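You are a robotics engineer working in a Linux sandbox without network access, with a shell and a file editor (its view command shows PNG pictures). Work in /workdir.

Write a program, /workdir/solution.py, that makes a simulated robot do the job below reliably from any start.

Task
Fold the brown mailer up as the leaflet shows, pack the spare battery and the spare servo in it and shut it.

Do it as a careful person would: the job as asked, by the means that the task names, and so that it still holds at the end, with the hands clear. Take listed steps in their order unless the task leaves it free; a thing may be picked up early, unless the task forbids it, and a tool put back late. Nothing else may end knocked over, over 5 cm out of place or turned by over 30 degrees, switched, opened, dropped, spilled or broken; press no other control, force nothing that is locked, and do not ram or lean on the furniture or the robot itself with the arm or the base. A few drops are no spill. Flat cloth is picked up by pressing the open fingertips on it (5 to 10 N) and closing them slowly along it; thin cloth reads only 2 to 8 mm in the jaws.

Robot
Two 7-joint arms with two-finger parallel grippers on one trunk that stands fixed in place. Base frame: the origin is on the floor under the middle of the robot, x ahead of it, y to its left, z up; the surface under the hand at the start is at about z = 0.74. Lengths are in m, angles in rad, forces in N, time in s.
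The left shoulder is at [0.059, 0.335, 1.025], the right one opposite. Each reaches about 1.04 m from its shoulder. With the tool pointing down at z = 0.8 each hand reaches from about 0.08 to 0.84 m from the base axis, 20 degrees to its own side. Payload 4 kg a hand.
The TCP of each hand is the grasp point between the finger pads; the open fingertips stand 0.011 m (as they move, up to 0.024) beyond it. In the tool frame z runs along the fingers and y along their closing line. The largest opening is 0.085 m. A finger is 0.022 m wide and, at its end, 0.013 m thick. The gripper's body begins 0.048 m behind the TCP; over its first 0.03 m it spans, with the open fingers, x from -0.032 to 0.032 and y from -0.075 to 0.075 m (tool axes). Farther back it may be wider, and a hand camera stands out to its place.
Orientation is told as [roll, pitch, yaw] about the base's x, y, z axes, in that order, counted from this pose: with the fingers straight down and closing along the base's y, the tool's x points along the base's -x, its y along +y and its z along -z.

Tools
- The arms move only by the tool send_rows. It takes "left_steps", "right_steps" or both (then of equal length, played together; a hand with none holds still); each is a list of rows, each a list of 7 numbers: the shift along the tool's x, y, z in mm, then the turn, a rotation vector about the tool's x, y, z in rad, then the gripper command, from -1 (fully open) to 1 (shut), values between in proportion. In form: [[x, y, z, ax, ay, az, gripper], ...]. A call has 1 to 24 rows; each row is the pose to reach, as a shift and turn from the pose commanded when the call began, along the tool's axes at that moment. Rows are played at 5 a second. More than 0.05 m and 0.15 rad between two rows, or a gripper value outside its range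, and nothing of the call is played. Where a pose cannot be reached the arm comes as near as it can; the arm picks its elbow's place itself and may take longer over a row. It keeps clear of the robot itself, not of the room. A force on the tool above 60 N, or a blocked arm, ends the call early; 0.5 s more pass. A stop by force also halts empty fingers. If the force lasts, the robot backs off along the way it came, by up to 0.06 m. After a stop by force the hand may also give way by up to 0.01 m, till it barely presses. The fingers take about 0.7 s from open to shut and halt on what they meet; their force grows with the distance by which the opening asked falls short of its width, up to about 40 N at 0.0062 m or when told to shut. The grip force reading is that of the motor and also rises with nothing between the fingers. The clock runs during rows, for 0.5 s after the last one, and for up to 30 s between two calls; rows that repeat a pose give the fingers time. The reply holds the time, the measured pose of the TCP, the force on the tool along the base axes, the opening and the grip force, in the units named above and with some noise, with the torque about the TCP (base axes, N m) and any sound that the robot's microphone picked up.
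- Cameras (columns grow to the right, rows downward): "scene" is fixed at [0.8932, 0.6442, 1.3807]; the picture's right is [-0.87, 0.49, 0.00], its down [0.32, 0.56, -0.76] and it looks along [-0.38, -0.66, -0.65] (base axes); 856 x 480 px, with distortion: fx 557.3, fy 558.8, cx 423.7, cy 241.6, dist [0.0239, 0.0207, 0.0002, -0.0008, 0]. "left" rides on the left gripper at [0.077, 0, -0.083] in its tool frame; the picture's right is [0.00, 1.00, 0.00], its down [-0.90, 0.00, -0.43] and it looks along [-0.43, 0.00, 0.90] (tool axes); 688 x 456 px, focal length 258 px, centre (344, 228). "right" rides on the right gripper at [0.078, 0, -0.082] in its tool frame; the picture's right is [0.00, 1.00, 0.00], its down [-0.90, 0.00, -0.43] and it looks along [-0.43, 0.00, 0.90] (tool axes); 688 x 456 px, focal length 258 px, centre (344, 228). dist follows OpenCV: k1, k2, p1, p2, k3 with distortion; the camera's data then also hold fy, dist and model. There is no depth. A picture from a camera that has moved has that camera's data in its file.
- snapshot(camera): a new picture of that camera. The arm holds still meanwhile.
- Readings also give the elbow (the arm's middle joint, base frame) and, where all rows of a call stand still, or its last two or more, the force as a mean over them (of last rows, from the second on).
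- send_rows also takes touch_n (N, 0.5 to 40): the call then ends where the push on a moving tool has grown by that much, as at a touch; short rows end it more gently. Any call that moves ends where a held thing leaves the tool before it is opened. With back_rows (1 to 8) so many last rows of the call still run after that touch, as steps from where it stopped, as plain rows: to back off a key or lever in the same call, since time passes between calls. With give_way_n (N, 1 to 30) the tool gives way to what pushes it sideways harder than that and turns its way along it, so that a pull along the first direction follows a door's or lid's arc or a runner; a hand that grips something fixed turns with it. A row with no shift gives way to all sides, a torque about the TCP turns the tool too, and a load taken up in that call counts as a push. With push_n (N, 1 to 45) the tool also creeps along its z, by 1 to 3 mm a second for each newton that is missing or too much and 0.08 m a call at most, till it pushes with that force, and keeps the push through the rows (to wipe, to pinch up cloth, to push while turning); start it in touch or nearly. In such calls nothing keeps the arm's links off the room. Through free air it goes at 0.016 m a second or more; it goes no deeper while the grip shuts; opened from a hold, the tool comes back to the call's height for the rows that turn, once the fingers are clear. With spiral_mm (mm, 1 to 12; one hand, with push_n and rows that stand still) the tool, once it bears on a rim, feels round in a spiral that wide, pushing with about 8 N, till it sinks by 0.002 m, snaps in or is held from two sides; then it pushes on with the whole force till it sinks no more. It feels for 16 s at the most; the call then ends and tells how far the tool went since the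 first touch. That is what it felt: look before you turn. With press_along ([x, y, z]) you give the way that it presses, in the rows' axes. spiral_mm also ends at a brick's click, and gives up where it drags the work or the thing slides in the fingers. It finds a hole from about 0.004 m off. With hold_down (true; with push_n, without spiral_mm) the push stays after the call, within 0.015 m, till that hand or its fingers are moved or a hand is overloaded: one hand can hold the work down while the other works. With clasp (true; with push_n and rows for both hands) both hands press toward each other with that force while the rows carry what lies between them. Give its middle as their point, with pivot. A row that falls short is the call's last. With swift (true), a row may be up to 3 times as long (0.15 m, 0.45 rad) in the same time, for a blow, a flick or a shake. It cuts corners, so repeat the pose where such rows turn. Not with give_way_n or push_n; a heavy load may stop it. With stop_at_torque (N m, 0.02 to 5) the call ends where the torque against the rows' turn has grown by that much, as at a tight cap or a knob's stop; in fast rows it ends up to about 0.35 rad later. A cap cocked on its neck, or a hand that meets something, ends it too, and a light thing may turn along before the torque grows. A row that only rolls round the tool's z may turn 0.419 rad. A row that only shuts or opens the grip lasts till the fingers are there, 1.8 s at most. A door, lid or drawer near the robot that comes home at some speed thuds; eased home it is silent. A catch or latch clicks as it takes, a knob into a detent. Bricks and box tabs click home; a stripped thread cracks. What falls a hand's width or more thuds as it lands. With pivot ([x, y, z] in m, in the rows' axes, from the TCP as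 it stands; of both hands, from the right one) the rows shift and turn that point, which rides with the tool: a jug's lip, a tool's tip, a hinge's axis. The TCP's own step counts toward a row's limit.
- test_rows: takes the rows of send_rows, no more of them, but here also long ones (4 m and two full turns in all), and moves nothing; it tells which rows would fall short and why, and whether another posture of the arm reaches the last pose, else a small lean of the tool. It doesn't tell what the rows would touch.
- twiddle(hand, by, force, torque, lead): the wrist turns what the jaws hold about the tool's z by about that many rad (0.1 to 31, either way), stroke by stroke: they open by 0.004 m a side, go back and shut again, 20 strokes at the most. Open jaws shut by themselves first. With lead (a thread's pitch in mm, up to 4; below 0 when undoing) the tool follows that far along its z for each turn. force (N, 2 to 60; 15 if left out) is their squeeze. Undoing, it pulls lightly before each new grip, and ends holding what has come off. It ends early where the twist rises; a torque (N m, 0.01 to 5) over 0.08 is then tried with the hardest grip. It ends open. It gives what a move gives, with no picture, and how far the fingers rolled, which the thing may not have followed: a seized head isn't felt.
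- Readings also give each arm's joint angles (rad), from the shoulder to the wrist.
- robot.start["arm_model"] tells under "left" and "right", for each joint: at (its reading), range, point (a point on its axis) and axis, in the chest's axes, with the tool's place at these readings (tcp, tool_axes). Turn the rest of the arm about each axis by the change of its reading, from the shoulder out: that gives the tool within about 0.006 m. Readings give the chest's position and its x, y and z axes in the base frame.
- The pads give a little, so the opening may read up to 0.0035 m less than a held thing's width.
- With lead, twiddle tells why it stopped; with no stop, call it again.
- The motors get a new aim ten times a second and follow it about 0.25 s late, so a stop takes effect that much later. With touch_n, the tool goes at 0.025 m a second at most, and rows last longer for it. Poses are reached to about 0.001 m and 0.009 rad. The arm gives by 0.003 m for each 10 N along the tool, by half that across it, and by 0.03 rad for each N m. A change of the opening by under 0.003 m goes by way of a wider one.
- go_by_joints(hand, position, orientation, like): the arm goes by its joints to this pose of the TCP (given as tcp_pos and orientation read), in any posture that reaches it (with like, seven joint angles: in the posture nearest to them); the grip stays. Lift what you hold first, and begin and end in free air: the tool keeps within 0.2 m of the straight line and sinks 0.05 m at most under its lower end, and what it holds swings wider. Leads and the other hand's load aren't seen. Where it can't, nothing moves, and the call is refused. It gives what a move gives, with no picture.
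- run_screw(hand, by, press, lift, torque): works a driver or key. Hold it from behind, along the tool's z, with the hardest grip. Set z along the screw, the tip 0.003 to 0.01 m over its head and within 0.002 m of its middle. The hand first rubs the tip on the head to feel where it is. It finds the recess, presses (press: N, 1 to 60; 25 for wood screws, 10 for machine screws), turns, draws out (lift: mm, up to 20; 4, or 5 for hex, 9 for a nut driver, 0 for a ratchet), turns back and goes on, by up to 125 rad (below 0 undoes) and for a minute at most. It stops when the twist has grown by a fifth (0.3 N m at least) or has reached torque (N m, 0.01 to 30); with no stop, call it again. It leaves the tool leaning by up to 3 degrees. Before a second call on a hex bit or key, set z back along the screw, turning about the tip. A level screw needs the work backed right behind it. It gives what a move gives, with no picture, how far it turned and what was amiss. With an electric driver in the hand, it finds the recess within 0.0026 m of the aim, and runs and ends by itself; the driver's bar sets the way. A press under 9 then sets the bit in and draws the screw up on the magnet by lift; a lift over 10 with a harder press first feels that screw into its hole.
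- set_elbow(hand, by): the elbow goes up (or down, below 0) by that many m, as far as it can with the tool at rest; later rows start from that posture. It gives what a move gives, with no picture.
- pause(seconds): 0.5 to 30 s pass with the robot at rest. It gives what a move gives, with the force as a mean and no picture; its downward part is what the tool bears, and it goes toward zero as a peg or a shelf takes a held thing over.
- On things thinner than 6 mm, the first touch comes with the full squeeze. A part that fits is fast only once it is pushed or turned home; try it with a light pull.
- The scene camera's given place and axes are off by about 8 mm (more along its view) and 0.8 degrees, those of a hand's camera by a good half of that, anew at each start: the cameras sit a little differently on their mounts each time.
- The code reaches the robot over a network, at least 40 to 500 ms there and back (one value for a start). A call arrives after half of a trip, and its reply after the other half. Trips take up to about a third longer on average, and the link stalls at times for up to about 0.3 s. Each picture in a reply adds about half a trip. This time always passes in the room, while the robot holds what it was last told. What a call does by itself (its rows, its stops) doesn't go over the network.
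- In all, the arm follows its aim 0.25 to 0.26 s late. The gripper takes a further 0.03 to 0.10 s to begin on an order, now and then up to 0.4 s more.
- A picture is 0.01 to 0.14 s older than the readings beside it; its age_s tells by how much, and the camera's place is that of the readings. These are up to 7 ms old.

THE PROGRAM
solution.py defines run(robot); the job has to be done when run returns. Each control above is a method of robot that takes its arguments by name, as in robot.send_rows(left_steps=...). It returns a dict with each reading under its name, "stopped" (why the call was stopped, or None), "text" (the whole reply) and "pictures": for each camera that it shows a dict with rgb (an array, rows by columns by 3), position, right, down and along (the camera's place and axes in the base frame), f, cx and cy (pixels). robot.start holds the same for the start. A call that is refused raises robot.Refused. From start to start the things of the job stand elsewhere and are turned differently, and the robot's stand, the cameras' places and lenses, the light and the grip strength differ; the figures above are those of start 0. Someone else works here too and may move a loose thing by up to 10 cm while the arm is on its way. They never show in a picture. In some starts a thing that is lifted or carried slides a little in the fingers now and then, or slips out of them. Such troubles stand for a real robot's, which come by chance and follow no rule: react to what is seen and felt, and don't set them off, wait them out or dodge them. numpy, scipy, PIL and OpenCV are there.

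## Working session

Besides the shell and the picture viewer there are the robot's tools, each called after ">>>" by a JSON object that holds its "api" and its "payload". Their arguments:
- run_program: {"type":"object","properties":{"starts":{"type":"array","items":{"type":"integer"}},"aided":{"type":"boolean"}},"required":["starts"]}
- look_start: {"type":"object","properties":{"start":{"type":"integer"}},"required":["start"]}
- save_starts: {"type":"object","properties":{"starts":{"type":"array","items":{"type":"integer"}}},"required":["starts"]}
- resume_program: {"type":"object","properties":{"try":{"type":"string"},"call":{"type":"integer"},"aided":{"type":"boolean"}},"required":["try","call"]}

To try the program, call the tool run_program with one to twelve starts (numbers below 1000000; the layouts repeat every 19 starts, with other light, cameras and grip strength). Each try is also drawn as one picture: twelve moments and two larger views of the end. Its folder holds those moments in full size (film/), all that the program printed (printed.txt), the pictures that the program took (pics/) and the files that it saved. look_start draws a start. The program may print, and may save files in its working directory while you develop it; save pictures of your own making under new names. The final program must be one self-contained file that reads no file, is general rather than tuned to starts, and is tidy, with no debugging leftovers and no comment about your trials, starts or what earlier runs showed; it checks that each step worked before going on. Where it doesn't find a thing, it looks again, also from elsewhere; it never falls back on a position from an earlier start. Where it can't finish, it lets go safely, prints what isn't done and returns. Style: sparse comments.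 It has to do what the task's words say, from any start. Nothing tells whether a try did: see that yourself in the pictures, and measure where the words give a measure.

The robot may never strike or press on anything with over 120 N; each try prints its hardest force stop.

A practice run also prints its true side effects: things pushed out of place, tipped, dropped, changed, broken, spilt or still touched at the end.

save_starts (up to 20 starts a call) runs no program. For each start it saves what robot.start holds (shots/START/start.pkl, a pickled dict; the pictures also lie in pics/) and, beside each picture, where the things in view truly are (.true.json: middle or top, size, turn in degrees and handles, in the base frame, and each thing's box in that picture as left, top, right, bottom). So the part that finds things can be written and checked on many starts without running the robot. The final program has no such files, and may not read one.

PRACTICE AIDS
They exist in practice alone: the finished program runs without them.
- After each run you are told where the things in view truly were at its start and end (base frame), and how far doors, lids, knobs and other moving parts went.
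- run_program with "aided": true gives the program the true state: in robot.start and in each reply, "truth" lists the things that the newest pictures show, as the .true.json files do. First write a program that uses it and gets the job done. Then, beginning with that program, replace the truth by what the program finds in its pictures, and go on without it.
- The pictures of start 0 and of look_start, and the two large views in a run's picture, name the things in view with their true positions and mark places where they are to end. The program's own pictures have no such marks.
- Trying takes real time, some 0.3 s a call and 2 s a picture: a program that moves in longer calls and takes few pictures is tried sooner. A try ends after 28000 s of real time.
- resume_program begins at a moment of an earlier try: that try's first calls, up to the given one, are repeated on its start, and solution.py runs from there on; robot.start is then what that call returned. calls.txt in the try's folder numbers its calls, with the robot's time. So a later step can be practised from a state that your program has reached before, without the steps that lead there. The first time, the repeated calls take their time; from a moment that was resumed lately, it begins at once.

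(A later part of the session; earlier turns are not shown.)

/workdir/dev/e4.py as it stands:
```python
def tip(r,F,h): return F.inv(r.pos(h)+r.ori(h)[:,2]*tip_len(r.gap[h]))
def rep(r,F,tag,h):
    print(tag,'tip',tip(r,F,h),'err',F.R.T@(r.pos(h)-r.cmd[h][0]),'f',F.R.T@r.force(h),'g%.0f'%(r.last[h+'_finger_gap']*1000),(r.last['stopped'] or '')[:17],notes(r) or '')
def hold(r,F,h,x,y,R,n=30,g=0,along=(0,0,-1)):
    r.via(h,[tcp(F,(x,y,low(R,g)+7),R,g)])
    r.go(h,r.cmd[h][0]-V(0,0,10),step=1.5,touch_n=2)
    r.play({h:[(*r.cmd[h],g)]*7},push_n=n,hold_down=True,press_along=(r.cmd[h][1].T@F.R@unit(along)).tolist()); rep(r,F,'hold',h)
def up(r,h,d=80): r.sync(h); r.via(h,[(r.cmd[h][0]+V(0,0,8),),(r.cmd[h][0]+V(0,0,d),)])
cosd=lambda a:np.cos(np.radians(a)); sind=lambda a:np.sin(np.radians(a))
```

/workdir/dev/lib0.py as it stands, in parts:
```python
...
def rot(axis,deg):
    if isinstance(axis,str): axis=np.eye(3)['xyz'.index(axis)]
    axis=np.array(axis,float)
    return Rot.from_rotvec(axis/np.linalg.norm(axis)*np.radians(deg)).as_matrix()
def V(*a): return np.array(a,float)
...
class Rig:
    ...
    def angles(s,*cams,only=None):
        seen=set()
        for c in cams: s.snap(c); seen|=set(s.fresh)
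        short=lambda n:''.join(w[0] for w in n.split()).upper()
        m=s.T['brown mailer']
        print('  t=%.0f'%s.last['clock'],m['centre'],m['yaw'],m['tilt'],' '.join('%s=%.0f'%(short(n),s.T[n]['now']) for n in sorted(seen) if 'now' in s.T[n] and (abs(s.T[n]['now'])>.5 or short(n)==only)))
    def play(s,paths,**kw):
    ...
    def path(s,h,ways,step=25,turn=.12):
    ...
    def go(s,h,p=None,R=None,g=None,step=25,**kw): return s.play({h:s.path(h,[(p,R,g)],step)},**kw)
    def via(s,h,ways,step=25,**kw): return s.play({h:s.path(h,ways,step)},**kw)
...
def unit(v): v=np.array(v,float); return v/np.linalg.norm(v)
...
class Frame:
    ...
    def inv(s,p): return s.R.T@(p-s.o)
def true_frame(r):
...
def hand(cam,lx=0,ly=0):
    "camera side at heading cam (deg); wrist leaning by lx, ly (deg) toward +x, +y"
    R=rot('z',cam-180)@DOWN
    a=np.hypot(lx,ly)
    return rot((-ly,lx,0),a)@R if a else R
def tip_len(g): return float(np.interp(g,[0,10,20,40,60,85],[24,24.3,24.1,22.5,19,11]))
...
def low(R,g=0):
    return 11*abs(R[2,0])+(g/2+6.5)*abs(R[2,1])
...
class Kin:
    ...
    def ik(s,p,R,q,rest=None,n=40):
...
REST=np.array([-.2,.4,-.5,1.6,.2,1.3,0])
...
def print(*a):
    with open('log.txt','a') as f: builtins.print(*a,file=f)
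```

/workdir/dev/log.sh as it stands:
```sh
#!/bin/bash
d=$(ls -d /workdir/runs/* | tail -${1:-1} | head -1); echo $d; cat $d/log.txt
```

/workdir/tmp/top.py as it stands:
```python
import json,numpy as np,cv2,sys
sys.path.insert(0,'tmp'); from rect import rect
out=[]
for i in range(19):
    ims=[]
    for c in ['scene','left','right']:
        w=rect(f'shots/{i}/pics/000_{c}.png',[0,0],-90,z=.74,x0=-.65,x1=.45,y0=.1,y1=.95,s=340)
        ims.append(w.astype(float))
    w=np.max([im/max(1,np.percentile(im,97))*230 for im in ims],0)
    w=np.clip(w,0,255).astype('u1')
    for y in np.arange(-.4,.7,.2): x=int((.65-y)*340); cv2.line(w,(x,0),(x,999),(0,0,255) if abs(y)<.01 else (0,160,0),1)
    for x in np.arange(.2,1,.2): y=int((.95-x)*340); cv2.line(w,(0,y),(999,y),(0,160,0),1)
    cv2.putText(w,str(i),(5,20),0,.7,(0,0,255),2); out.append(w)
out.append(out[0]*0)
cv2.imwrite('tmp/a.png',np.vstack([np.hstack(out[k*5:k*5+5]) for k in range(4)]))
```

```bash
cd /workdir; python3 - <<'E'
import json
for i in range(19):
    T={}
    for c in ['scene','left','right']:
        d=json.load(open(f'shots/{i}/pics/000_{c}.true.json'))
        for t in (d if isinstance(d,list) else d['things']): T[t['name']]=t
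    m=T['brown mailer']; print(i,m['centre'],m['yaw'],[(T[k]['centre'][:2],T[k]['yaw']) for k in('spare battery','spare servo') if k in T])
print(T['brown mailer']); print(T['spare servo'])
E
python3 tmp/top.py
```

```text
0 [0.591, 0.149, 0.741] -142.0 [([0.586, -0.105], 123.0), ([0.492, -0.068], 160.0)]
1 [0.347, 0.021, 0.741] -122.0 [([0.392, -0.21], -49.0), ([0.307, -0.291], -175.0)]
2 [0.291, 0.025, 0.741] -73.0 [([0.325, -0.21], -3.0), ([0.483, -0.144], -50.0)]
3 [0.369, 0.219, 0.741] -114.0 [([0.471, 0.017], -103.0), ([0.286, -0.054], -134.0)]
4 [0.303, 0.11, 0.741] -65.0 [([0.462, -0.087], -65.0), ([0.471, -0.178], -15.0)]
5 [0.46, 0.119, 0.741] 46.0 [([0.513, -0.066], -126.0), ([0.374, -0.11], -179.0)]
6 [0.426, 0.159, 0.741] -62.0 [([0.36, -0.058], 124.0), ([0.626, -0.128], -160.0)]
7 [0.376, 0.136, 0.741] -69.0 [([0.322, -0.161], -138.0), ([0.356, -0.077], 158.0)]
8 [0.363, 0.096, 0.741] -106.0 [([0.561, -0.058], 131.0), ([0.434, -0.165], -67.0)]
9 [0.612, 0.101, 0.741] 156.0 [([0.411, -0.047], 98.0), ([0.389, -0.161], 123.0)]
10 [0.308, 0.11, 0.741] -86.0 [([0.344, -0.134], 128.0), ([0.422, -0.116], 81.0)]
11 [0.448, 0.18, 0.741] -113.0 [([0.478, -0.064], -105.0), ([0.477, -0.156], 72.0)]
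12 [0.492, 0.153, 0.741] -64.0 [([0.541, -0.124], -129.0), ([0.386, -0.077], -43.0)]
13 [0.354, 0.158, 0.741] -79.0 [([0.413, -0.128], 61.0), ([0.312, -0.147], -131.0)]
14 [0.351, 0.024, 0.741] -106.0 [([0.369, -0.174], -65.0), ([0.526, -0.267], 147.0)]
15 [0.383, 0.183, 0.741] -82.0 [([0.327, -0.045], 50.0), ([0.488, -0.01], -177.0)]
16 [0.46, 0.121, 0.741] -97.0 [([0.61, -0.096], -108.0), ([0.468, -0.167], -28.0)]
17 [0.458, 0.196, 0.741] -124.0 [([0.358, -0.143], -23.0), ([0.318, -0.059], -160.0)]
18 [0.322, -0.01, 0.741] -124.0 [([0.336, -0.24], -69.0), ([0.341, -0.321], -61.0)]
{'name': 'brown mailer', 'centre': [0.322, -0.01, 0.741], 'size': [0.156, 0.093, 0.003], 'yaw': -124.0, 'tilt': 0, 'foot_top_z': [0.74, 0.743], 'box': [586, 0, 688, 99]}
{'name': 'spare servo', 'centre': [0.341, -0.321, 0.749], 'size': [0.045, 0.037, 0.017], 'yaw': -61.0, 'tilt': 0, 'foot_top_z': [0.74, 0.757], 'box': [389, 15, 429, 60]}
```

View /workdir/tmp/a.png

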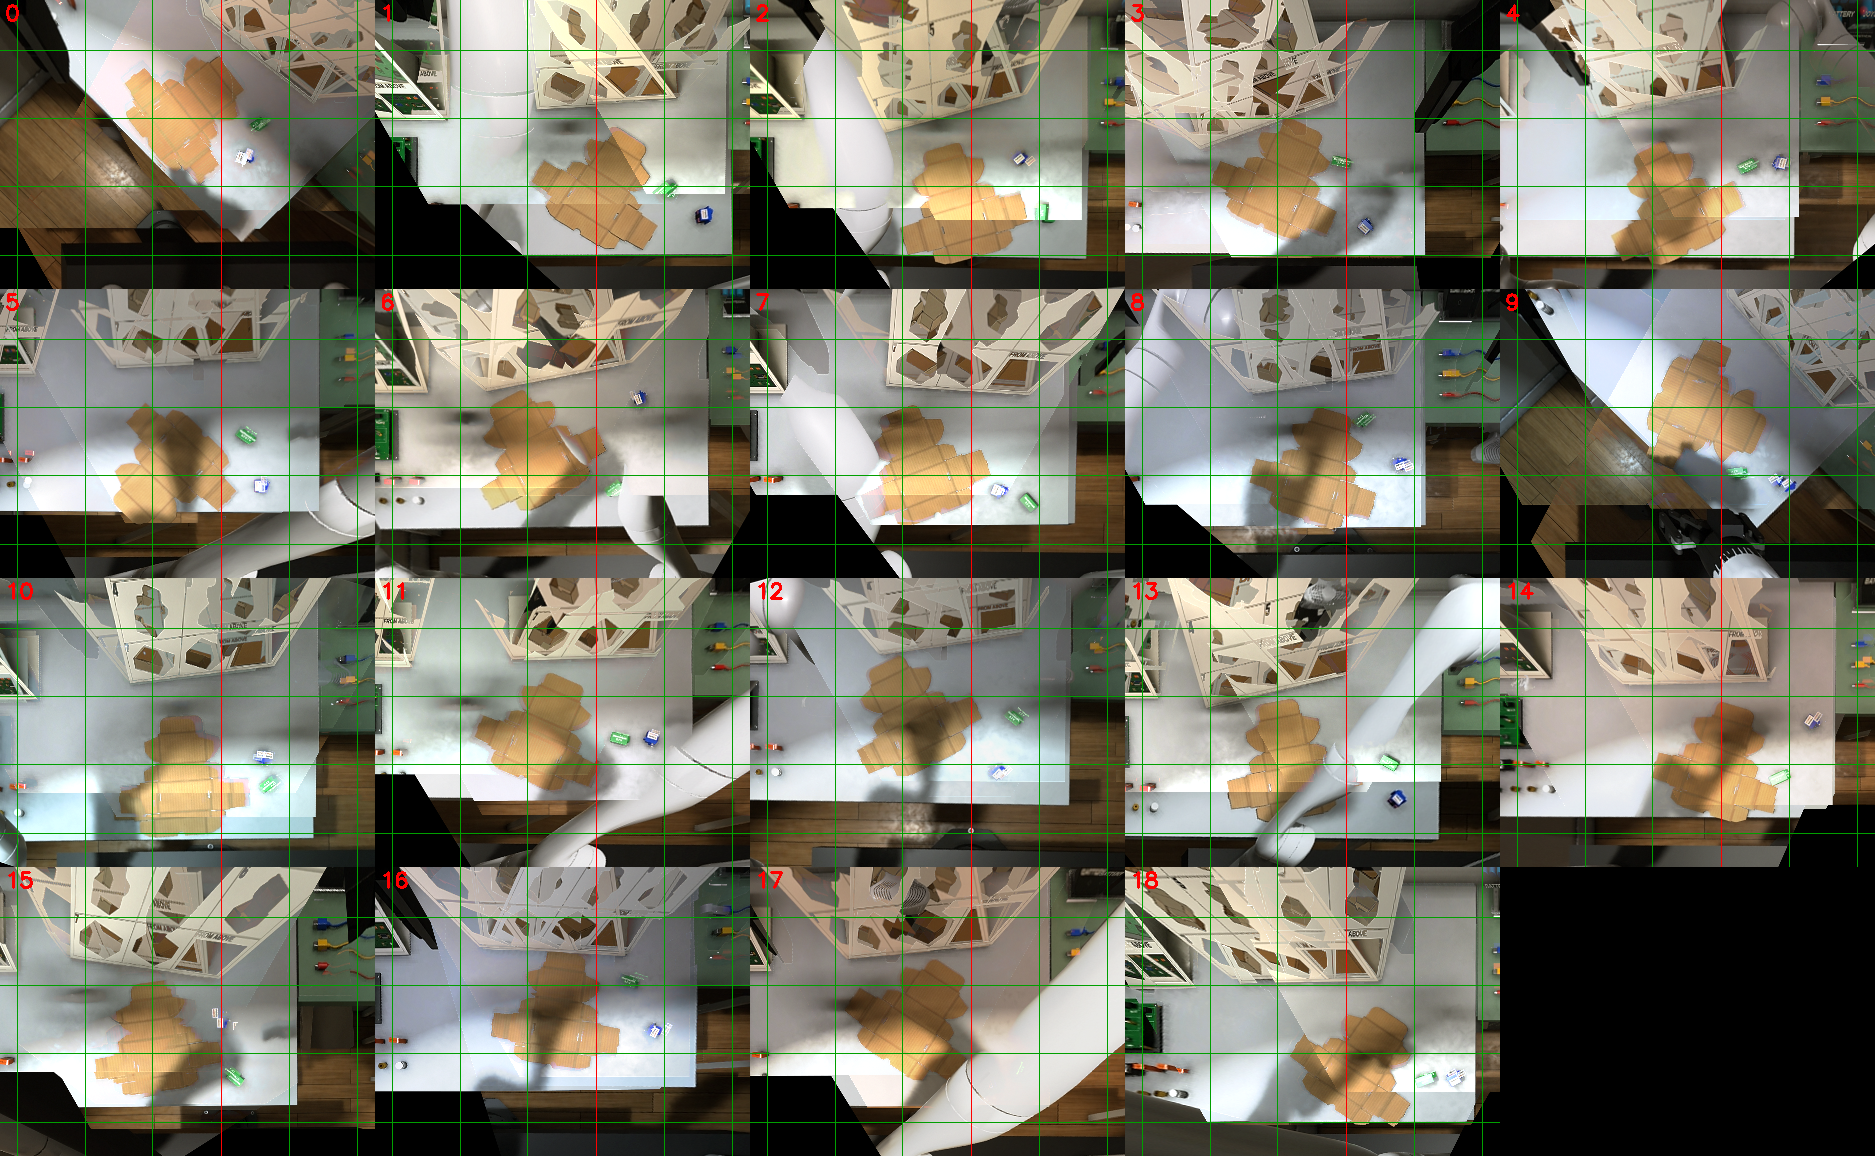

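```bash
cd /workdir; cat dev/lib0.py dev/e4.py dev/e6.py > solution.py
```

```text
(no output)
```

>>> {"api": "run_program", "payload": {"starts": [10], "aided": true}}

```text
start 10: the program ran to its end; ended at 114 s after 66 calls; force stops 0; side effects: mailer is still touched; picture: runs/016_start10/film.png
truly, at the start (base frame, m): brown mailer middle [0.308, 0.11, 0.741], turned -86.0 degrees; spare battery middle [0.344, -0.134, 0.748], turned 128.0 degrees; brown mailer inside top [0.312, 0.11, 0.743], turned -86.0 degrees; spare servo middle [0.422, -0.116, 0.749], turned 81.0 degrees; brown mailer left lid wing middle [0.447, 0.205, 0.741], turned to 0.0 degrees (shut 90.0, open 0.0); brown mailer tuck flap middle [0.52, 0.123, 0.741], turned to -0.0 degrees (shut 90.0, open 0.0); brown mailer lid middle [0.452, 0.119, 0.741], turned to -0.0 degrees (shut 90.0, open 0.0); brown mailer left back ear middle [0.373, 0.209, 0.741], turned to 0.0 degrees (shut 90.0, open 0.0); brown mailer back wall middle [0.381, 0.115, 0.741], turned to -0.0 degrees (shut 90.0, open 0.0); brown mailer right lid wing middle [0.458, 0.033, 0.741], turned to 0.0 degrees (shut 90.0, open 0.0); mailer leaflet middle [0.759, 0.074, 0.873], turned -84.0 degrees; brown mailer right inner wall middle [0.318, -0.054, 0.741], turned to -0.0 degrees (shut 90.0, open 0.0); brown mailer right back ear middle [0.385, 0.02, 0.741], turned to 0.0 degrees (shut 90.0, open 0.0); brown mailer right wall top middle [0.316, -0.025, 0.741], turned to -0.0 degrees (shut 90.0, open 0.0); brown mailer left outer wall middle [0.301, 0.215, 0.741], turned to -0.0 degrees (shut 90.0, open 0.0); brown mailer right outer wall middle [0.315, 0.005, 0.741], turned to -0.0 degrees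 (shut 90.0, open 0.0)
truly, at the end (base frame, m): brown mailer middle [0.309, 0.111, 0.741], turned -87.0 degrees; spare battery middle [0.344, -0.134, 0.748], turned 128.0 degrees; brown mailer inside top [0.313, 0.111, 0.743], turned -87.0 degrees; brown mailer front wall middle [0.236, 0.107, 0.742], turned to 0.1 degrees (shut 90.0, open 0.0); brown mailer back wall middle [0.382, 0.115, 0.741], turned to 0.0 degrees (shut 90.0, open 0.0); brown mailer right outer wall middle [0.315, 0.006, 0.742], turned to 0.1 degrees (shut 90.0, open 0.0); brown mailer left outer wall middle [0.303, 0.216, 0.742], turned to 0.1 degrees (shut 90.0, open 0.0); brown mailer right front ear middle [0.243, 0.012, 0.742], turned to 0.0 degrees (shut 90.0, open 0.0); brown mailer right back ear middle [0.385, 0.021, 0.741], turned to 0.0 degrees (shut 90.0, open 0.0); brown mailer left front ear middle [0.232, 0.202, 0.742], turned to 0.0 degrees (shut 90.0, open 0.0); brown mailer left back ear middle [0.375, 0.21, 0.742], turned to 0.0 degrees (shut 90.0, open 0.0); brown mailer left inner wall middle [0.299, 0.274, 0.748], turned to 8.1 degrees (shut 90.0, open 0.0); brown mailer right wall top middle [0.316, -0.023, 0.742], turned to -0.0 degrees (shut 90.0, open 0.0); brown mailer left wall top middle [0.301, 0.246, 0.742], turned to 4.5 degrees (shut 90.0, open 0.0); brown mailer lid middle [0.453, 0.12, 0.746], turned to 5.2 degrees (shut 90.0, open 0.0); brown mailer right inner wall middle [0.318, -0.052, 0.742], turned to -0.0 degrees (shut 90.0, open 0.0)
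truly, parts that move: brown mailer left lid wing turns from 90 (shut) to 0 (open) degrees: 0 at the start, 0 to 0 on the way, 0 at the end; brown mailer tuck flap turns from 90 (shut) to 0 (open) degrees: -0 at the start, -0 to 6.2 on the way, 0.3 at the end; brown mailer lid turns from 90 (shut) to 0 (open) degrees: -0 at the start, -0 to 18.6 on the way, 5.2 at the end; brown mailer left back ear turns from 90 (shut) to 0 (open) degrees: 0 at the start, 0 to 0 on the way, 0 at the end; brown mailer back wall turns from 90 (shut) to 0 (open) degrees: -0 at the start, -0 to 12.1 on the way, 0 at the end; brown mailer right lid wing turns from 90 (shut) to 0 (open) degrees: 0 at the start, 0 to 0 on the way, -0 at the end; brown mailer right inner wall turns from 90 (shut) to 0 (open) degrees: -0 at the start, -0 to -0 on the way, -0 at the end; brown mailer right back ear turns from 90 (shut) to 0 (open) degrees: 0 at the start, 0 to 0 on the way, 0 at the end
```

```bash
cd /workdir; dev/log.sh
```

```text
/workdir/runs/016_start10
  jump left ik [  -8.    18.5  -37.2  137.2  -19.5   18.6 -102.4] 0.000 got [ -4.9  17.8 -33.6 137.3 -22.9  19.  -99. ]
hold tip [-10.2  -9.9   5.8] err [0. 0. 0.] f [-1.7 -2.9 24.1] g0  
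  jump right ik [ 32.7  64.5 -35.5  38.8  31.9  82.8 -50.6] 0.000 got [ 32.8  64.4 -35.   39.   31.5  82.5 -50.4]
pre tip [  0.9 251.7   1.1] err [ 0.8 -0.3  0.4] f [-0.7 -0.3  0.1] g0  
edge tip [ -0.  247.2   1.7] err [0. 0. 0.] f [-0.   0.8 -0.5] g0 stopped in row 9  
L 189.67939732136517
push tip [  0.1 247.2   0.1] err [0.2 3.8 1.1] f [0.1 5.1 2.6] g0  
4 tip [  0.4 246.7  11.5] err [ 0.4  4.3 -0.4] f [-1.2  5.   0.1] g0  
  t=40 [0.308, 0.11, 0.741] -86.0 0 BW=2 L=2
8 tip [  0.7 245.   24.5] err [ 0.7  4.4 -0.2] f [-0.4  6.   0.5] g0  
  t=43 [0.308, 0.11, 0.741] -86.0 0 BW=4 L=5 TF=1
14 tip [  1.2 241.   44.3] err [1.2 4.5 0.7] f [-0.1  6.7  0.7] g0  
  t=46 [0.308, 0.11, 0.741] -87.0 0 BW=7 L=9 TF=3
20 tip [  1.1 235.   62.7] err [1.1 4.6 0.9] f [0.6 7.2 1.7] g0  
  t=49 [0.308, 0.11, 0.741] -87.0 0 BW=9 L=13 TF=5
28 tip [  1.2 224.2  85.3] err [1.1 4.3 0.1] f [-0.4  5.   1.9] g0  
  t=52 [0.308, 0.11, 0.741] -87.0 0 BW=12 L=19 TF=6
36 tip [ -0.2 206.1 106.1] err [-0.2 -0.  -0.9] f [ 0.4 -0.9  0.2] g0  
  t=55 [0.308, 0.11, 0.741] -87.0 0 L=5
46 tip [  0.1 185.4 130.4] err [ 0.1  0.3 -0.7] f [-0.1  0.3 -0.5] g0  
  t=58 [0.308, 0.11, 0.741] -87.0 0 L=5
  t=60 [0.308, 0.11, 0.741] -87.0 0 L=5
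  t=67 [0.308, 0.11, 0.742] -87.0 0 L=5
  jump right ik [ 23.9  34.1 -46.2 100.1  23.7  43.6 105.8] 0.000 got [ 23.1  34.8 -47.7 100.1  25.2  43.9 104.6]
hold tip [-1.2 -0.4  2.7] err [0. 0. 0.] f [ 7.4 -4.4 24.8] g0  
  jump left ik [ -17.7   10.8  -23.5  137.9    8.    32.4 -105.7] 0.000 got [ -20.    11.3  -26.   137.6    8.9   32.8 -106.8]
pre tip [-205.7    0.8    0.6] err [ 1.2  0.9 -0.1] f [-0.5 -0.7 -0.6] g0  
edge tip [-204.1   -0.5    1.6] err [0. 0. 0.] f [-1.8  0.8  1.6] g0 stopped in row 6  
L 114.84534164254667
push tip [-204.2   -1.5   -0.2] err [-4.  -1.5  0.8] f [-6.  -0.7  5.6] g0  
4 tip [-203.8   -1.1    6.2] err [-4.2 -1.2 -0.5] f [-8.4 -1.1  0.8] g0  
  t=94 [0.308, 0.111, 0.741] -87.0 0 LIW=1 LOW=2 LWT=1 L=5
8 tip [-202.5   -1.2   13.9] err [-4.2 -1.2 -0.4] f [-9.2 -0.4  1.5] g0  
  t=96 [0.308, 0.111, 0.741] -87.0 0 LIW=7 LWT=7 L=5
14 tip [-198.9   -1.1   24.7] err [-3.9 -1.2 -0.6] f [-7.1 -0.9  2. ] g0  
  t=99 [0.308, 0.111, 0.741] -87.0 0 LIW=13 LWT=13 L=5
20 tip [-192.6   -0.7   35.6] err [-1.9 -0.7 -0.3] f [-5.5 -1.9  0.6] g0  
  t=101 [0.309, 0.111, 0.741] -87.0 0 LIW=21 LOW=1 LWT=16 L=5
28 tip [-186.    -0.7   49. ] err [-1.4 -0.8 -0.6] f [-2.9 -0.2  1. ] g0  
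  t=104 [0.309, 0.111, 0.741] -87.0 0 LIW=24 LOW=7 LWT=18 L=5
36 tip [-177.    -0.9   61.7] err [-0.5 -1.1 -0.7] f [-2.1  0.4  0.6] g0  
  t=106 [0.309, 0.111, 0.741] -87.0 0 LIW=25 LOW=14 LWT=20 L=5
46 tip [-164.1   -0.6   76. ] err [ 0.  -0.8 -0.6] f [ 1.3 -0.2  0.1] g0  
  t=109 [0.309, 0.111, 0.741] -87.0 0 LIW=8 LWT=4 L=5
56 tip [-149.6   -1.3   87.5] err [-0.  -1.5 -0.9] f [-1.4  0.6 -0.2] g0  
  t=111 [0.309, 0.111, 0.741] -87.0 0 LIW=8 LWT=4 L=5
  t=113 [0.309, 0.111, 0.741] -87.0 0 LIW=8 LWT=4 L=5
```

```bash
cd /workdir; python3 - <<'E'
import sys; sys.path.insert(0,'dev')
from sim import *
for h in KIN: print(h,np.degrees(KIN[h].lim).T); print(KIN[h].pt, KIN[h].ax.round(2), KIN[h].at)
E
```

```text
left [[-175. -126. -175.    2. -175. -117. -175.]
 [ 175.  126.  175.  145.  175.  117.  175.]]
[[  60.1  330.1  896.3]
 [  58.2  335.1 1024.7]
 [ 134.3  370.4 1217.7]
 [ 210.1  394.2 1412.7]
 [ 391.4  293.8 1389.7]
 [ 484.8  245.5 1377. ]
 [ 485.1  245.1 1209.5]] [[ 0.   0.  -1. ]
 [-0.3  0.9  0. ]
 [ 0.4  0.1  0.9]
 [ 0.4  0.9 -0.3]
 [ 0.9 -0.5 -0.1]
 [ 0.5  0.9  0. ]
 [ 0.  -0.  -1. ]] [-0.4  0.4 -0.8  1.4  0.3  1.4  2.7]
right [[-175. -126. -175.    2. -175. -117. -175.]
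 [ 175.  126.  175.  145.  175.  117.  175.]]
[[  60.1 -329.9  896.3]
 [  59.7 -335.3 1024.7]
 [ 167.  -348.7 1205.3]
 [ 271.5 -350.8 1388. ]
 [ 434.4 -224.3 1357.1]
 [ 518.7 -162.5 1340.4]
 [ 518.6 -162.3 1172.9]] [[ 0.   0.   1. ]
 [ 0.1  1.   0. ]
 [-0.5  0.  -0.9]
 [-0.5  0.8  0.3]
 [-0.8 -0.6  0.2]
 [-0.6  0.8  0. ]
 [ 0.  -0.   1. ]] [-0.1  0.5 -0.7  1.3  0.3  1.4  2.5]
```

View /workdir/runs/016_start10/film.png

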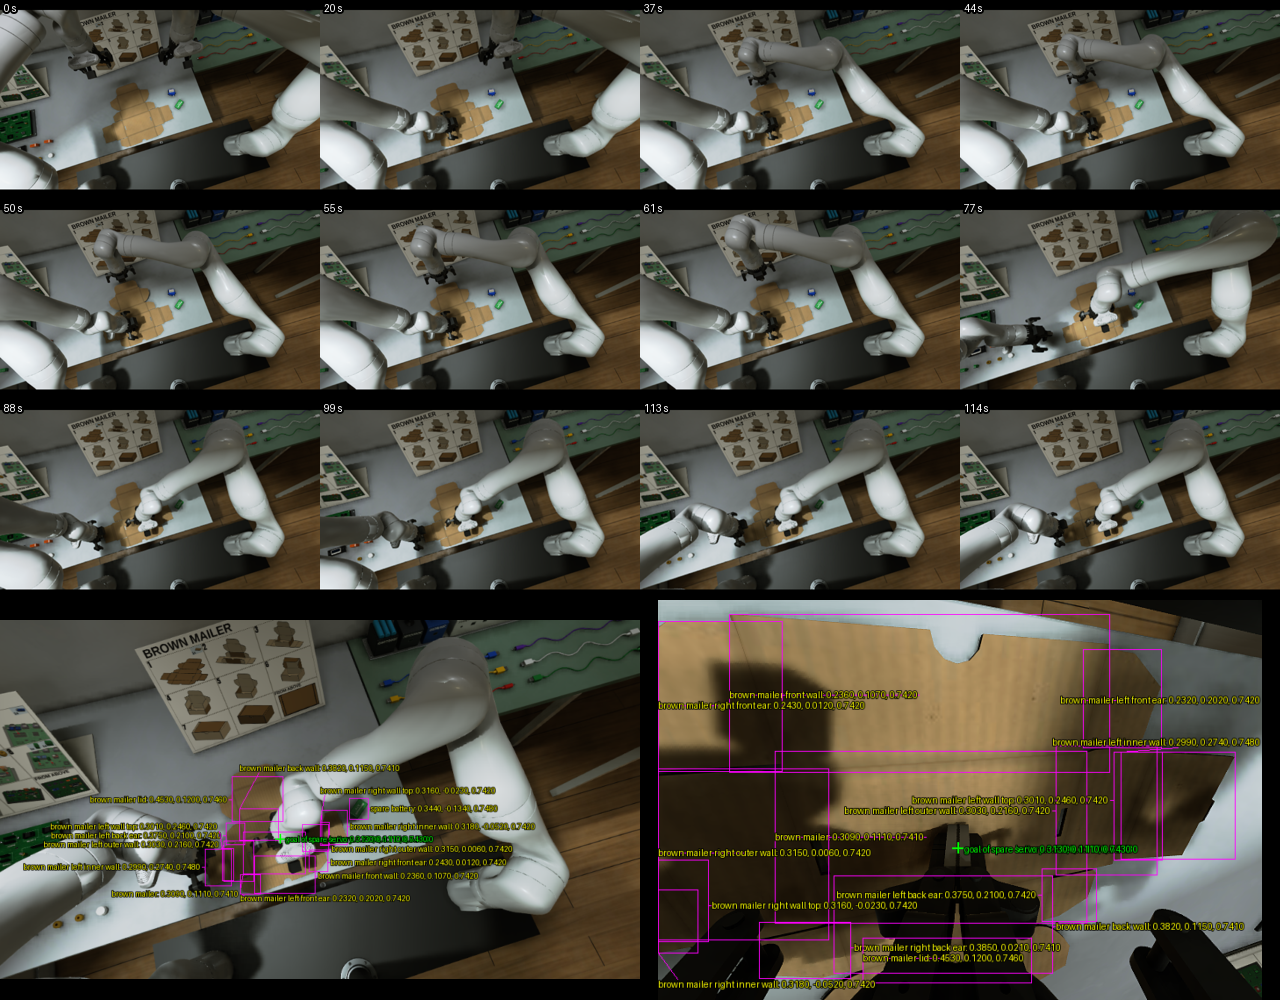

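```bash
cd /workdir
cat > dev/lib1.py <<'E'
def put(tip,R,g=0,at=(0,0)):
    "mailer-frame pose with the point `at` of the fingertip plane on tip"
    return np.array(tip,float)-R@V(at[0],at[1],tip_len(g)),R,g
def world(F,poses): return [(F.p(p),F.R@R,g) for p,R,g in poses]
def rise(pose,*d): return (pose[0]+V(*d),*pose[1:])
def heading(R):
    "camera heading and lean rotation of a hand orientation"
    lean=Rot.align_vectors([-R[:,2]],[V(0,0,1)])[0]; x=lean.inv().apply(R[:,0])
    return np.degrees(np.arctan2(x[1],x[0])),lean.as_rotvec()
class Bot(Rig):
    def __init__(s,robot):
        super().__init__(robot); s.kin={h:Kin(START_MODEL or robot.start,h) for h in ('left','right')}
    def q(s,h): return np.array(s.last[h+'_joint angles'])
    def glide(s,h,p,R,g,top=None,spin=0):
        p0,R0=s.cmd[h]; g0=s.gap[h]
        a0,l0=heading(R0); a1,l1=heading(R); da=(a1-a0+180)%360-180+360*spin
        top=max(p0[2],p[2]) if top is None else max(top,p0[2],p[2])
        A=V(*p0[:2],top); B=V(*p[:2],top)
        n=int(max(1,np.ceil(np.linalg.norm(B-A)/35),np.ceil((np.radians(abs(da))+np.linalg.norm(l1-l0))/.135)))
        out=[(p0+(A-p0)*k,R0,g0) for k in np.linspace(0,1,int(np.ceil((top-p0[2])/35))+1)[1:]]
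        out+=[(A+(B-A)*k,Rot.from_rotvec(l0+(l1-l0)*k).as_matrix()@hand(a0+da*k),g0+(g-g0)*k) for k in np.linspace(0,1,n+1)[1:]]
        return out+[(B+(p-B)*k,R,g) for k in np.linspace(0,1,int(np.ceil((top-p[2])/30))+1)[1:]]
    def margin(s,h,path,q=None):
        k=s.kin[h]; q=s.q(h) if q is None else q; worst=(9,0)
        for p,R,g in path:
            q1,e=k.ik(p,R,q,REST,n=9); q1[6]=q[6]+(q1[6]-q[6]+np.pi)%(2*np.pi)-np.pi; q=q1
            m=np.minimum(q-k.lim[:,0],k.lim[:,1]-q); worst=min(worst,(m.min()-5*e,m.argmin()))
        return worst,q
    def reach(s,h,poses,top=None):
        "free move to the first pose, turned the way that leaves the wrist room for the rest"
        tries=[]
        for spin in (0,-1,1):
            path=s.glide(h,*poses[0],top,spin); (m,j),q=s.margin(h,path+list(poses[1:]))
            tries.append((m,j,spin,path))
            if m>.1: break
        m,j,spin,path=max(tries,key=lambda t:t[0])
        s.play({h:path}); _,q=s.margin(h,[poses[0]]*2)
        print('  reach',h,'margin %.0f j%d spin %d'%(np.degrees(m),j+1,spin),np.degrees(s.q(h)).round(),'ik diff',np.degrees(q-s.q(h)).round())
START_MODEL=None
def press(r,F,h,x,y,R,n=35,g=0,z=3,along=(0,0,-1),top=None):
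    P=put((x,y,low(R,g)+z+5),R,g)
    r.reach(h,world(F,[rise(P,0,0,40),P]),top); r.via(h,world(F,[P]))
    r.go(h,r.cmd[h][0]-V(0,0,10),step=2,touch_n=2)
    r.play({h:[(*r.cmd[h],g)]*7},push_n=n,hold_down=True,press_along=(r.cmd[h][1].T@F.R@unit(along)).tolist()); rep(r,F,'hold',h)
def look(r,*c):
    r.angles(*c); return true_frame(r)
E
cat > dev/e7.py <<'E'
def run(robot):
    r=Bot(robot); F=true_frame(r)
    press(r,F,'left',-45,10,hand(180,-30,0),40,top=900)
    R=hand(90)
    press(r,F,'right',55,-20,R,5,top=900)
    for n in (4,8):
      for d in (1,-1):
        for k in range(3):
            p=r.cmd['right'][0]
            r.play({'right':[(p+F.R@V(0,d*i*1.5,0),F.R@R,0) for i in range(1,9)]},push_n=n); rep(r,F,'slide','right')
    up(r,'right',120); up(r,'left',120); r.go('left',r.cmd['left'][0]+V(0,200,50)); F=look(r,'right')
    for n,a,d in ((6,-20,(0,0)),(12,20,(0,0)),(6,0,(50,20))):
        press(r,F,'right',0,0,R,n,g=75)
        p,R0=r.cmd['right']
        r.play({'right':[(p+V(*d,0)*k,rot('z',a*k)@R0,75) for k in [*np.linspace(0,1,14)[1:],1,1]]},push_n=n); rep(r,F,'drag','right'); print(r.last['right_ft_torque'])
        up(r,'right',60); F=look(r,'right')
E
cat dev/lib0.py dev/e4.py dev/lib1.py dev/e7.py > solution.py
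```

```text
(no output)
```

>>> {"api": "run_program", "payload": {"starts": [10], "aided": true}}

```text
start 10: the program ran to its end; ended at 101 s after 47 calls; force stops 0; side effects: none; picture: runs/017_start10/film.png
truly, at the start (base frame, m): brown mailer middle [0.308, 0.11, 0.741], turned -86.0 degrees; spare battery middle [0.344, -0.134, 0.748], turned 128.0 degrees; brown mailer inside top [0.312, 0.11, 0.743], turned -86.0 degrees; spare servo middle [0.422, -0.116, 0.749], turned 81.0 degrees; brown mailer left lid wing middle [0.447, 0.205, 0.741], turned to 0.0 degrees (shut 90.0, open 0.0); brown mailer tuck flap middle [0.52, 0.123, 0.741], turned to -0.0 degrees (shut 90.0, open 0.0); brown mailer lid middle [0.452, 0.119, 0.741], turned to -0.0 degrees (shut 90.0, open 0.0); brown mailer left back ear middle [0.373, 0.209, 0.741], turned to 0.0 degrees (shut 90.0, open 0.0); brown mailer back wall middle [0.381, 0.115, 0.741], turned to -0.0 degrees (shut 90.0, open 0.0); brown mailer right lid wing middle [0.458, 0.033, 0.741], turned to 0.0 degrees (shut 90.0, open 0.0); mailer leaflet middle [0.759, 0.074, 0.873], turned -84.0 degrees; brown mailer right inner wall middle [0.318, -0.054, 0.741], turned to -0.0 degrees (shut 90.0, open 0.0); brown mailer right back ear middle [0.385, 0.02, 0.741], turned to 0.0 degrees (shut 90.0, open 0.0); brown mailer right wall top middle [0.316, -0.025, 0.741], turned to -0.0 degrees (shut 90.0, open 0.0); brown mailer left outer wall middle [0.301, 0.215, 0.741], turned to -0.0 degrees (shut 90.0, open 0.0); brown mailer right outer wall middle [0.315, 0.005, 0.741], turned to -0.0 degrees (shut 90.0, open 0.0)
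truly, at the end (base frame, m): brown mailer middle [0.347, 0.122, 0.741], turned -88.0 degrees; spare battery middle [0.344, -0.134, 0.748], turned 128.0 degrees; brown mailer inside top [0.351, 0.122, 0.743], turned -88.0 degrees; spare servo middle [0.422, -0.116, 0.749], turned 81.0 degrees; brown mailer back wall middle [0.42, 0.125, 0.742], turned to 0.0 degrees (shut 90.0, open 0.0); brown mailer front wall middle [0.274, 0.12, 0.742], turned to 0.1 degrees (shut 90.0, open 0.0); brown mailer left outer wall middle [0.343, 0.227, 0.742], turned to 0.1 degrees (shut 90.0, open 0.0); brown mailer left back ear middle [0.414, 0.22, 0.742], turned to 0.1 degrees (shut 90.0, open 0.0); brown mailer right outer wall middle [0.351, 0.017, 0.742], turned to 0.2 degrees (shut 90.0, open 0.0); brown mailer right back ear middle [0.422, 0.03, 0.742], turned to 0.0 degrees (shut 90.0, open 0.0); brown mailer left front ear middle [0.272, 0.214, 0.742], turned to 0.1 degrees (shut 90.0, open 0.0); brown mailer left wall top middle [0.342, 0.257, 0.742], turned to -0.0 degrees (shut 90.0, open 0.0); brown mailer right front ear middle [0.279, 0.025, 0.742], turned to 0.0 degrees (shut 90.0, open 0.0); brown mailer lid middle [0.491, 0.128, 0.742], turned to 0.0 degrees (shut 90.0, open 0.0); brown mailer right wall top middle [0.352, -0.012, 0.742], turned to -0.0 degrees (shut 90.0, open 0.0); brown mailer left lid wing middle [0.488, 0.214, 0.742], turned to 0.0 degrees (shut 90.0, open 0.0)
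truly, parts that move: brown mailer left lid wing turns from 90 (shut) to 0 (open) degrees: 0 at the start, 0 to 0 on the way, 0 at the end; brown mailer tuck flap turns from 90 (shut) to 0 (open) degrees: -0 at the start, -0 to -0 on the way, -0 at the end; brown mailer lid turns from 90 (shut) to 0 (open) degrees: -0 at the start, -0 to -0 on the way, 0 at the end; brown mailer left back ear turns from 90 (shut) to 0 (open) degrees: 0 at the start, 0 to 0.1 on the way, 0.1 at the end; brown mailer back wall turns from 90 (shut) to 0 (open) degrees: -0 at the start, -0 to 0.1 on the way, 0 at the end; brown mailer right lid wing turns from 90 (shut) to 0 (open) degrees: 0 at the start, 0 to 0 on the way, -0 at the end; brown mailer right inner wall turns from 90 (shut) to 0 (open) degrees: -0 at the start, -0 to -0 on the way, -0 at the end; brown mailer right back ear turns from 90 (shut) to 0 (open) degrees: 0 at the start, 0 to 0 on the way, 0 at the end
```

```bash
cd /workdir; dev/log.sh
```

```text
/workdir/runs/017_start10
  reach left margin 2 j4 spin 1 [-27.  35. -38. 142. -66.  10. -33.] ik diff [-1.  0. -1.  0. -1. -1.  0.]
hold tip [-45.6   9.6   7.5] err [0. 0. 0.] f [-4.9  0.9 42.1] g0  
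  reach right margin 32 j6 spin 0 [ 56.  36.  -4. 104.   4.  40. -58.] ik diff [-21.   6. -32.  -1.  30.   6. -27.]
hold tip [ 55.3 -20.4   2.7] err [0. 0. 0.] f [ 1.5 -0.3  6.6] g0  
slide tip [54.5 -9.3  2.8] err [0. 0. 0.] f [-0.6 -2.6  3.6] g0  
slide tip [55.1  2.8  2.7] err [0. 0. 0.] f [ 0.2 -1.3  4.4] g0  
slide tip [55.  15.   2.7] err [0. 0. 0.] f [ 0.8 -1.5  4.3] g0  
slide tip [54.9  5.5  2.7] err [0. 0. 0.] f [0.8 1.4 3.8] g0  
slide tip [54.8 -6.2  2.9] err [0. 0. 0.] f [0.4 0.7 3.6] g0  
slide tip [ 55.  -18.8   2.8] err [0. 0. 0.] f [-0.7  1.4  3.8] g0  
slide tip [ 54.  -10.7   2.7] err [0. 0. 0.] f [ 0.7 -4.1  7.9] g0  
slide tip [54.3  1.5  2.7] err [0. 0. 0.] f [ 0.1 -3.5  7.5] g0  
slide tip [54.3 13.6  2.5] err [0. 0. 0.] f [ 0.3 -3.8  8. ] g0  
slide tip [54.1  8.3  2.7] err [0. 0. 0.] f [-0.1  3.5  9. ] g0  
slide tip [54.1 -4.4  2.8] err [0. 0. 0.] f [0.3 4.7 7.8] g0  
slide tip [ 54.2 -16.7   2.9] err [0. 0. 0.] f [0.8 4.2 8.4] g0  
  t=66 [0.308, 0.11, 0.742] -86.0 0 
  reach right margin 52 j4 spin 0 [ 59.  43.  -3.  93.   3.  45. -59.] ik diff [-19.   5. -33.  -1.  32.   7. -26.]
hold tip [ 1.1 -4.   2.8] err [0. 0. 0.] f [ 1.9 -0.5  5.9] g77  
drag tip [ 0.5 -3.6  3. ] err [0. 0. 0.] f [0.3 1.1 4.9] g76  
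[-0.01, -0.08, 0.11]
  t=78 [0.307, 0.11, 0.742] -87.0 0 
  reach right margin 52 j4 spin 0 [ 59.  43.  -2.  93.   1.  45. -59.] ik diff [-19.   5. -34.  -1.  33.   6. -26.]
hold tip [-0.8  0.7  2.4] err [0. 0. 0.] f [ 2.6 -1.3 12. ] g77  
drag tip [-2.   1.6  2.4] err [0. 0. 0.] f [ 0.4  0.4 11.5] g77  
[-0.06, -0.09, -0.27]
  t=89 [0.306, 0.109, 0.742] -87.0 0 
  reach right margin 52 j4 spin 0 [ 59.  43.  -2.  93.   2.  45. -58.] ik diff [-20.   6. -34.  -1.  33.   6. -26.]
hold tip [ 0.1 -0.4  3.2] err [0. 0. 0.] f [ 0.7 -0.5  5.7] g76  
drag tip [-16.5  50.4   3.2] err [0. 0. 0.] f [ 0.3 -1.6  4.4] g76  
[0.02, -0.03, 0.02]
  t=101 [0.347, 0.122, 0.741] -88.0 0 
```

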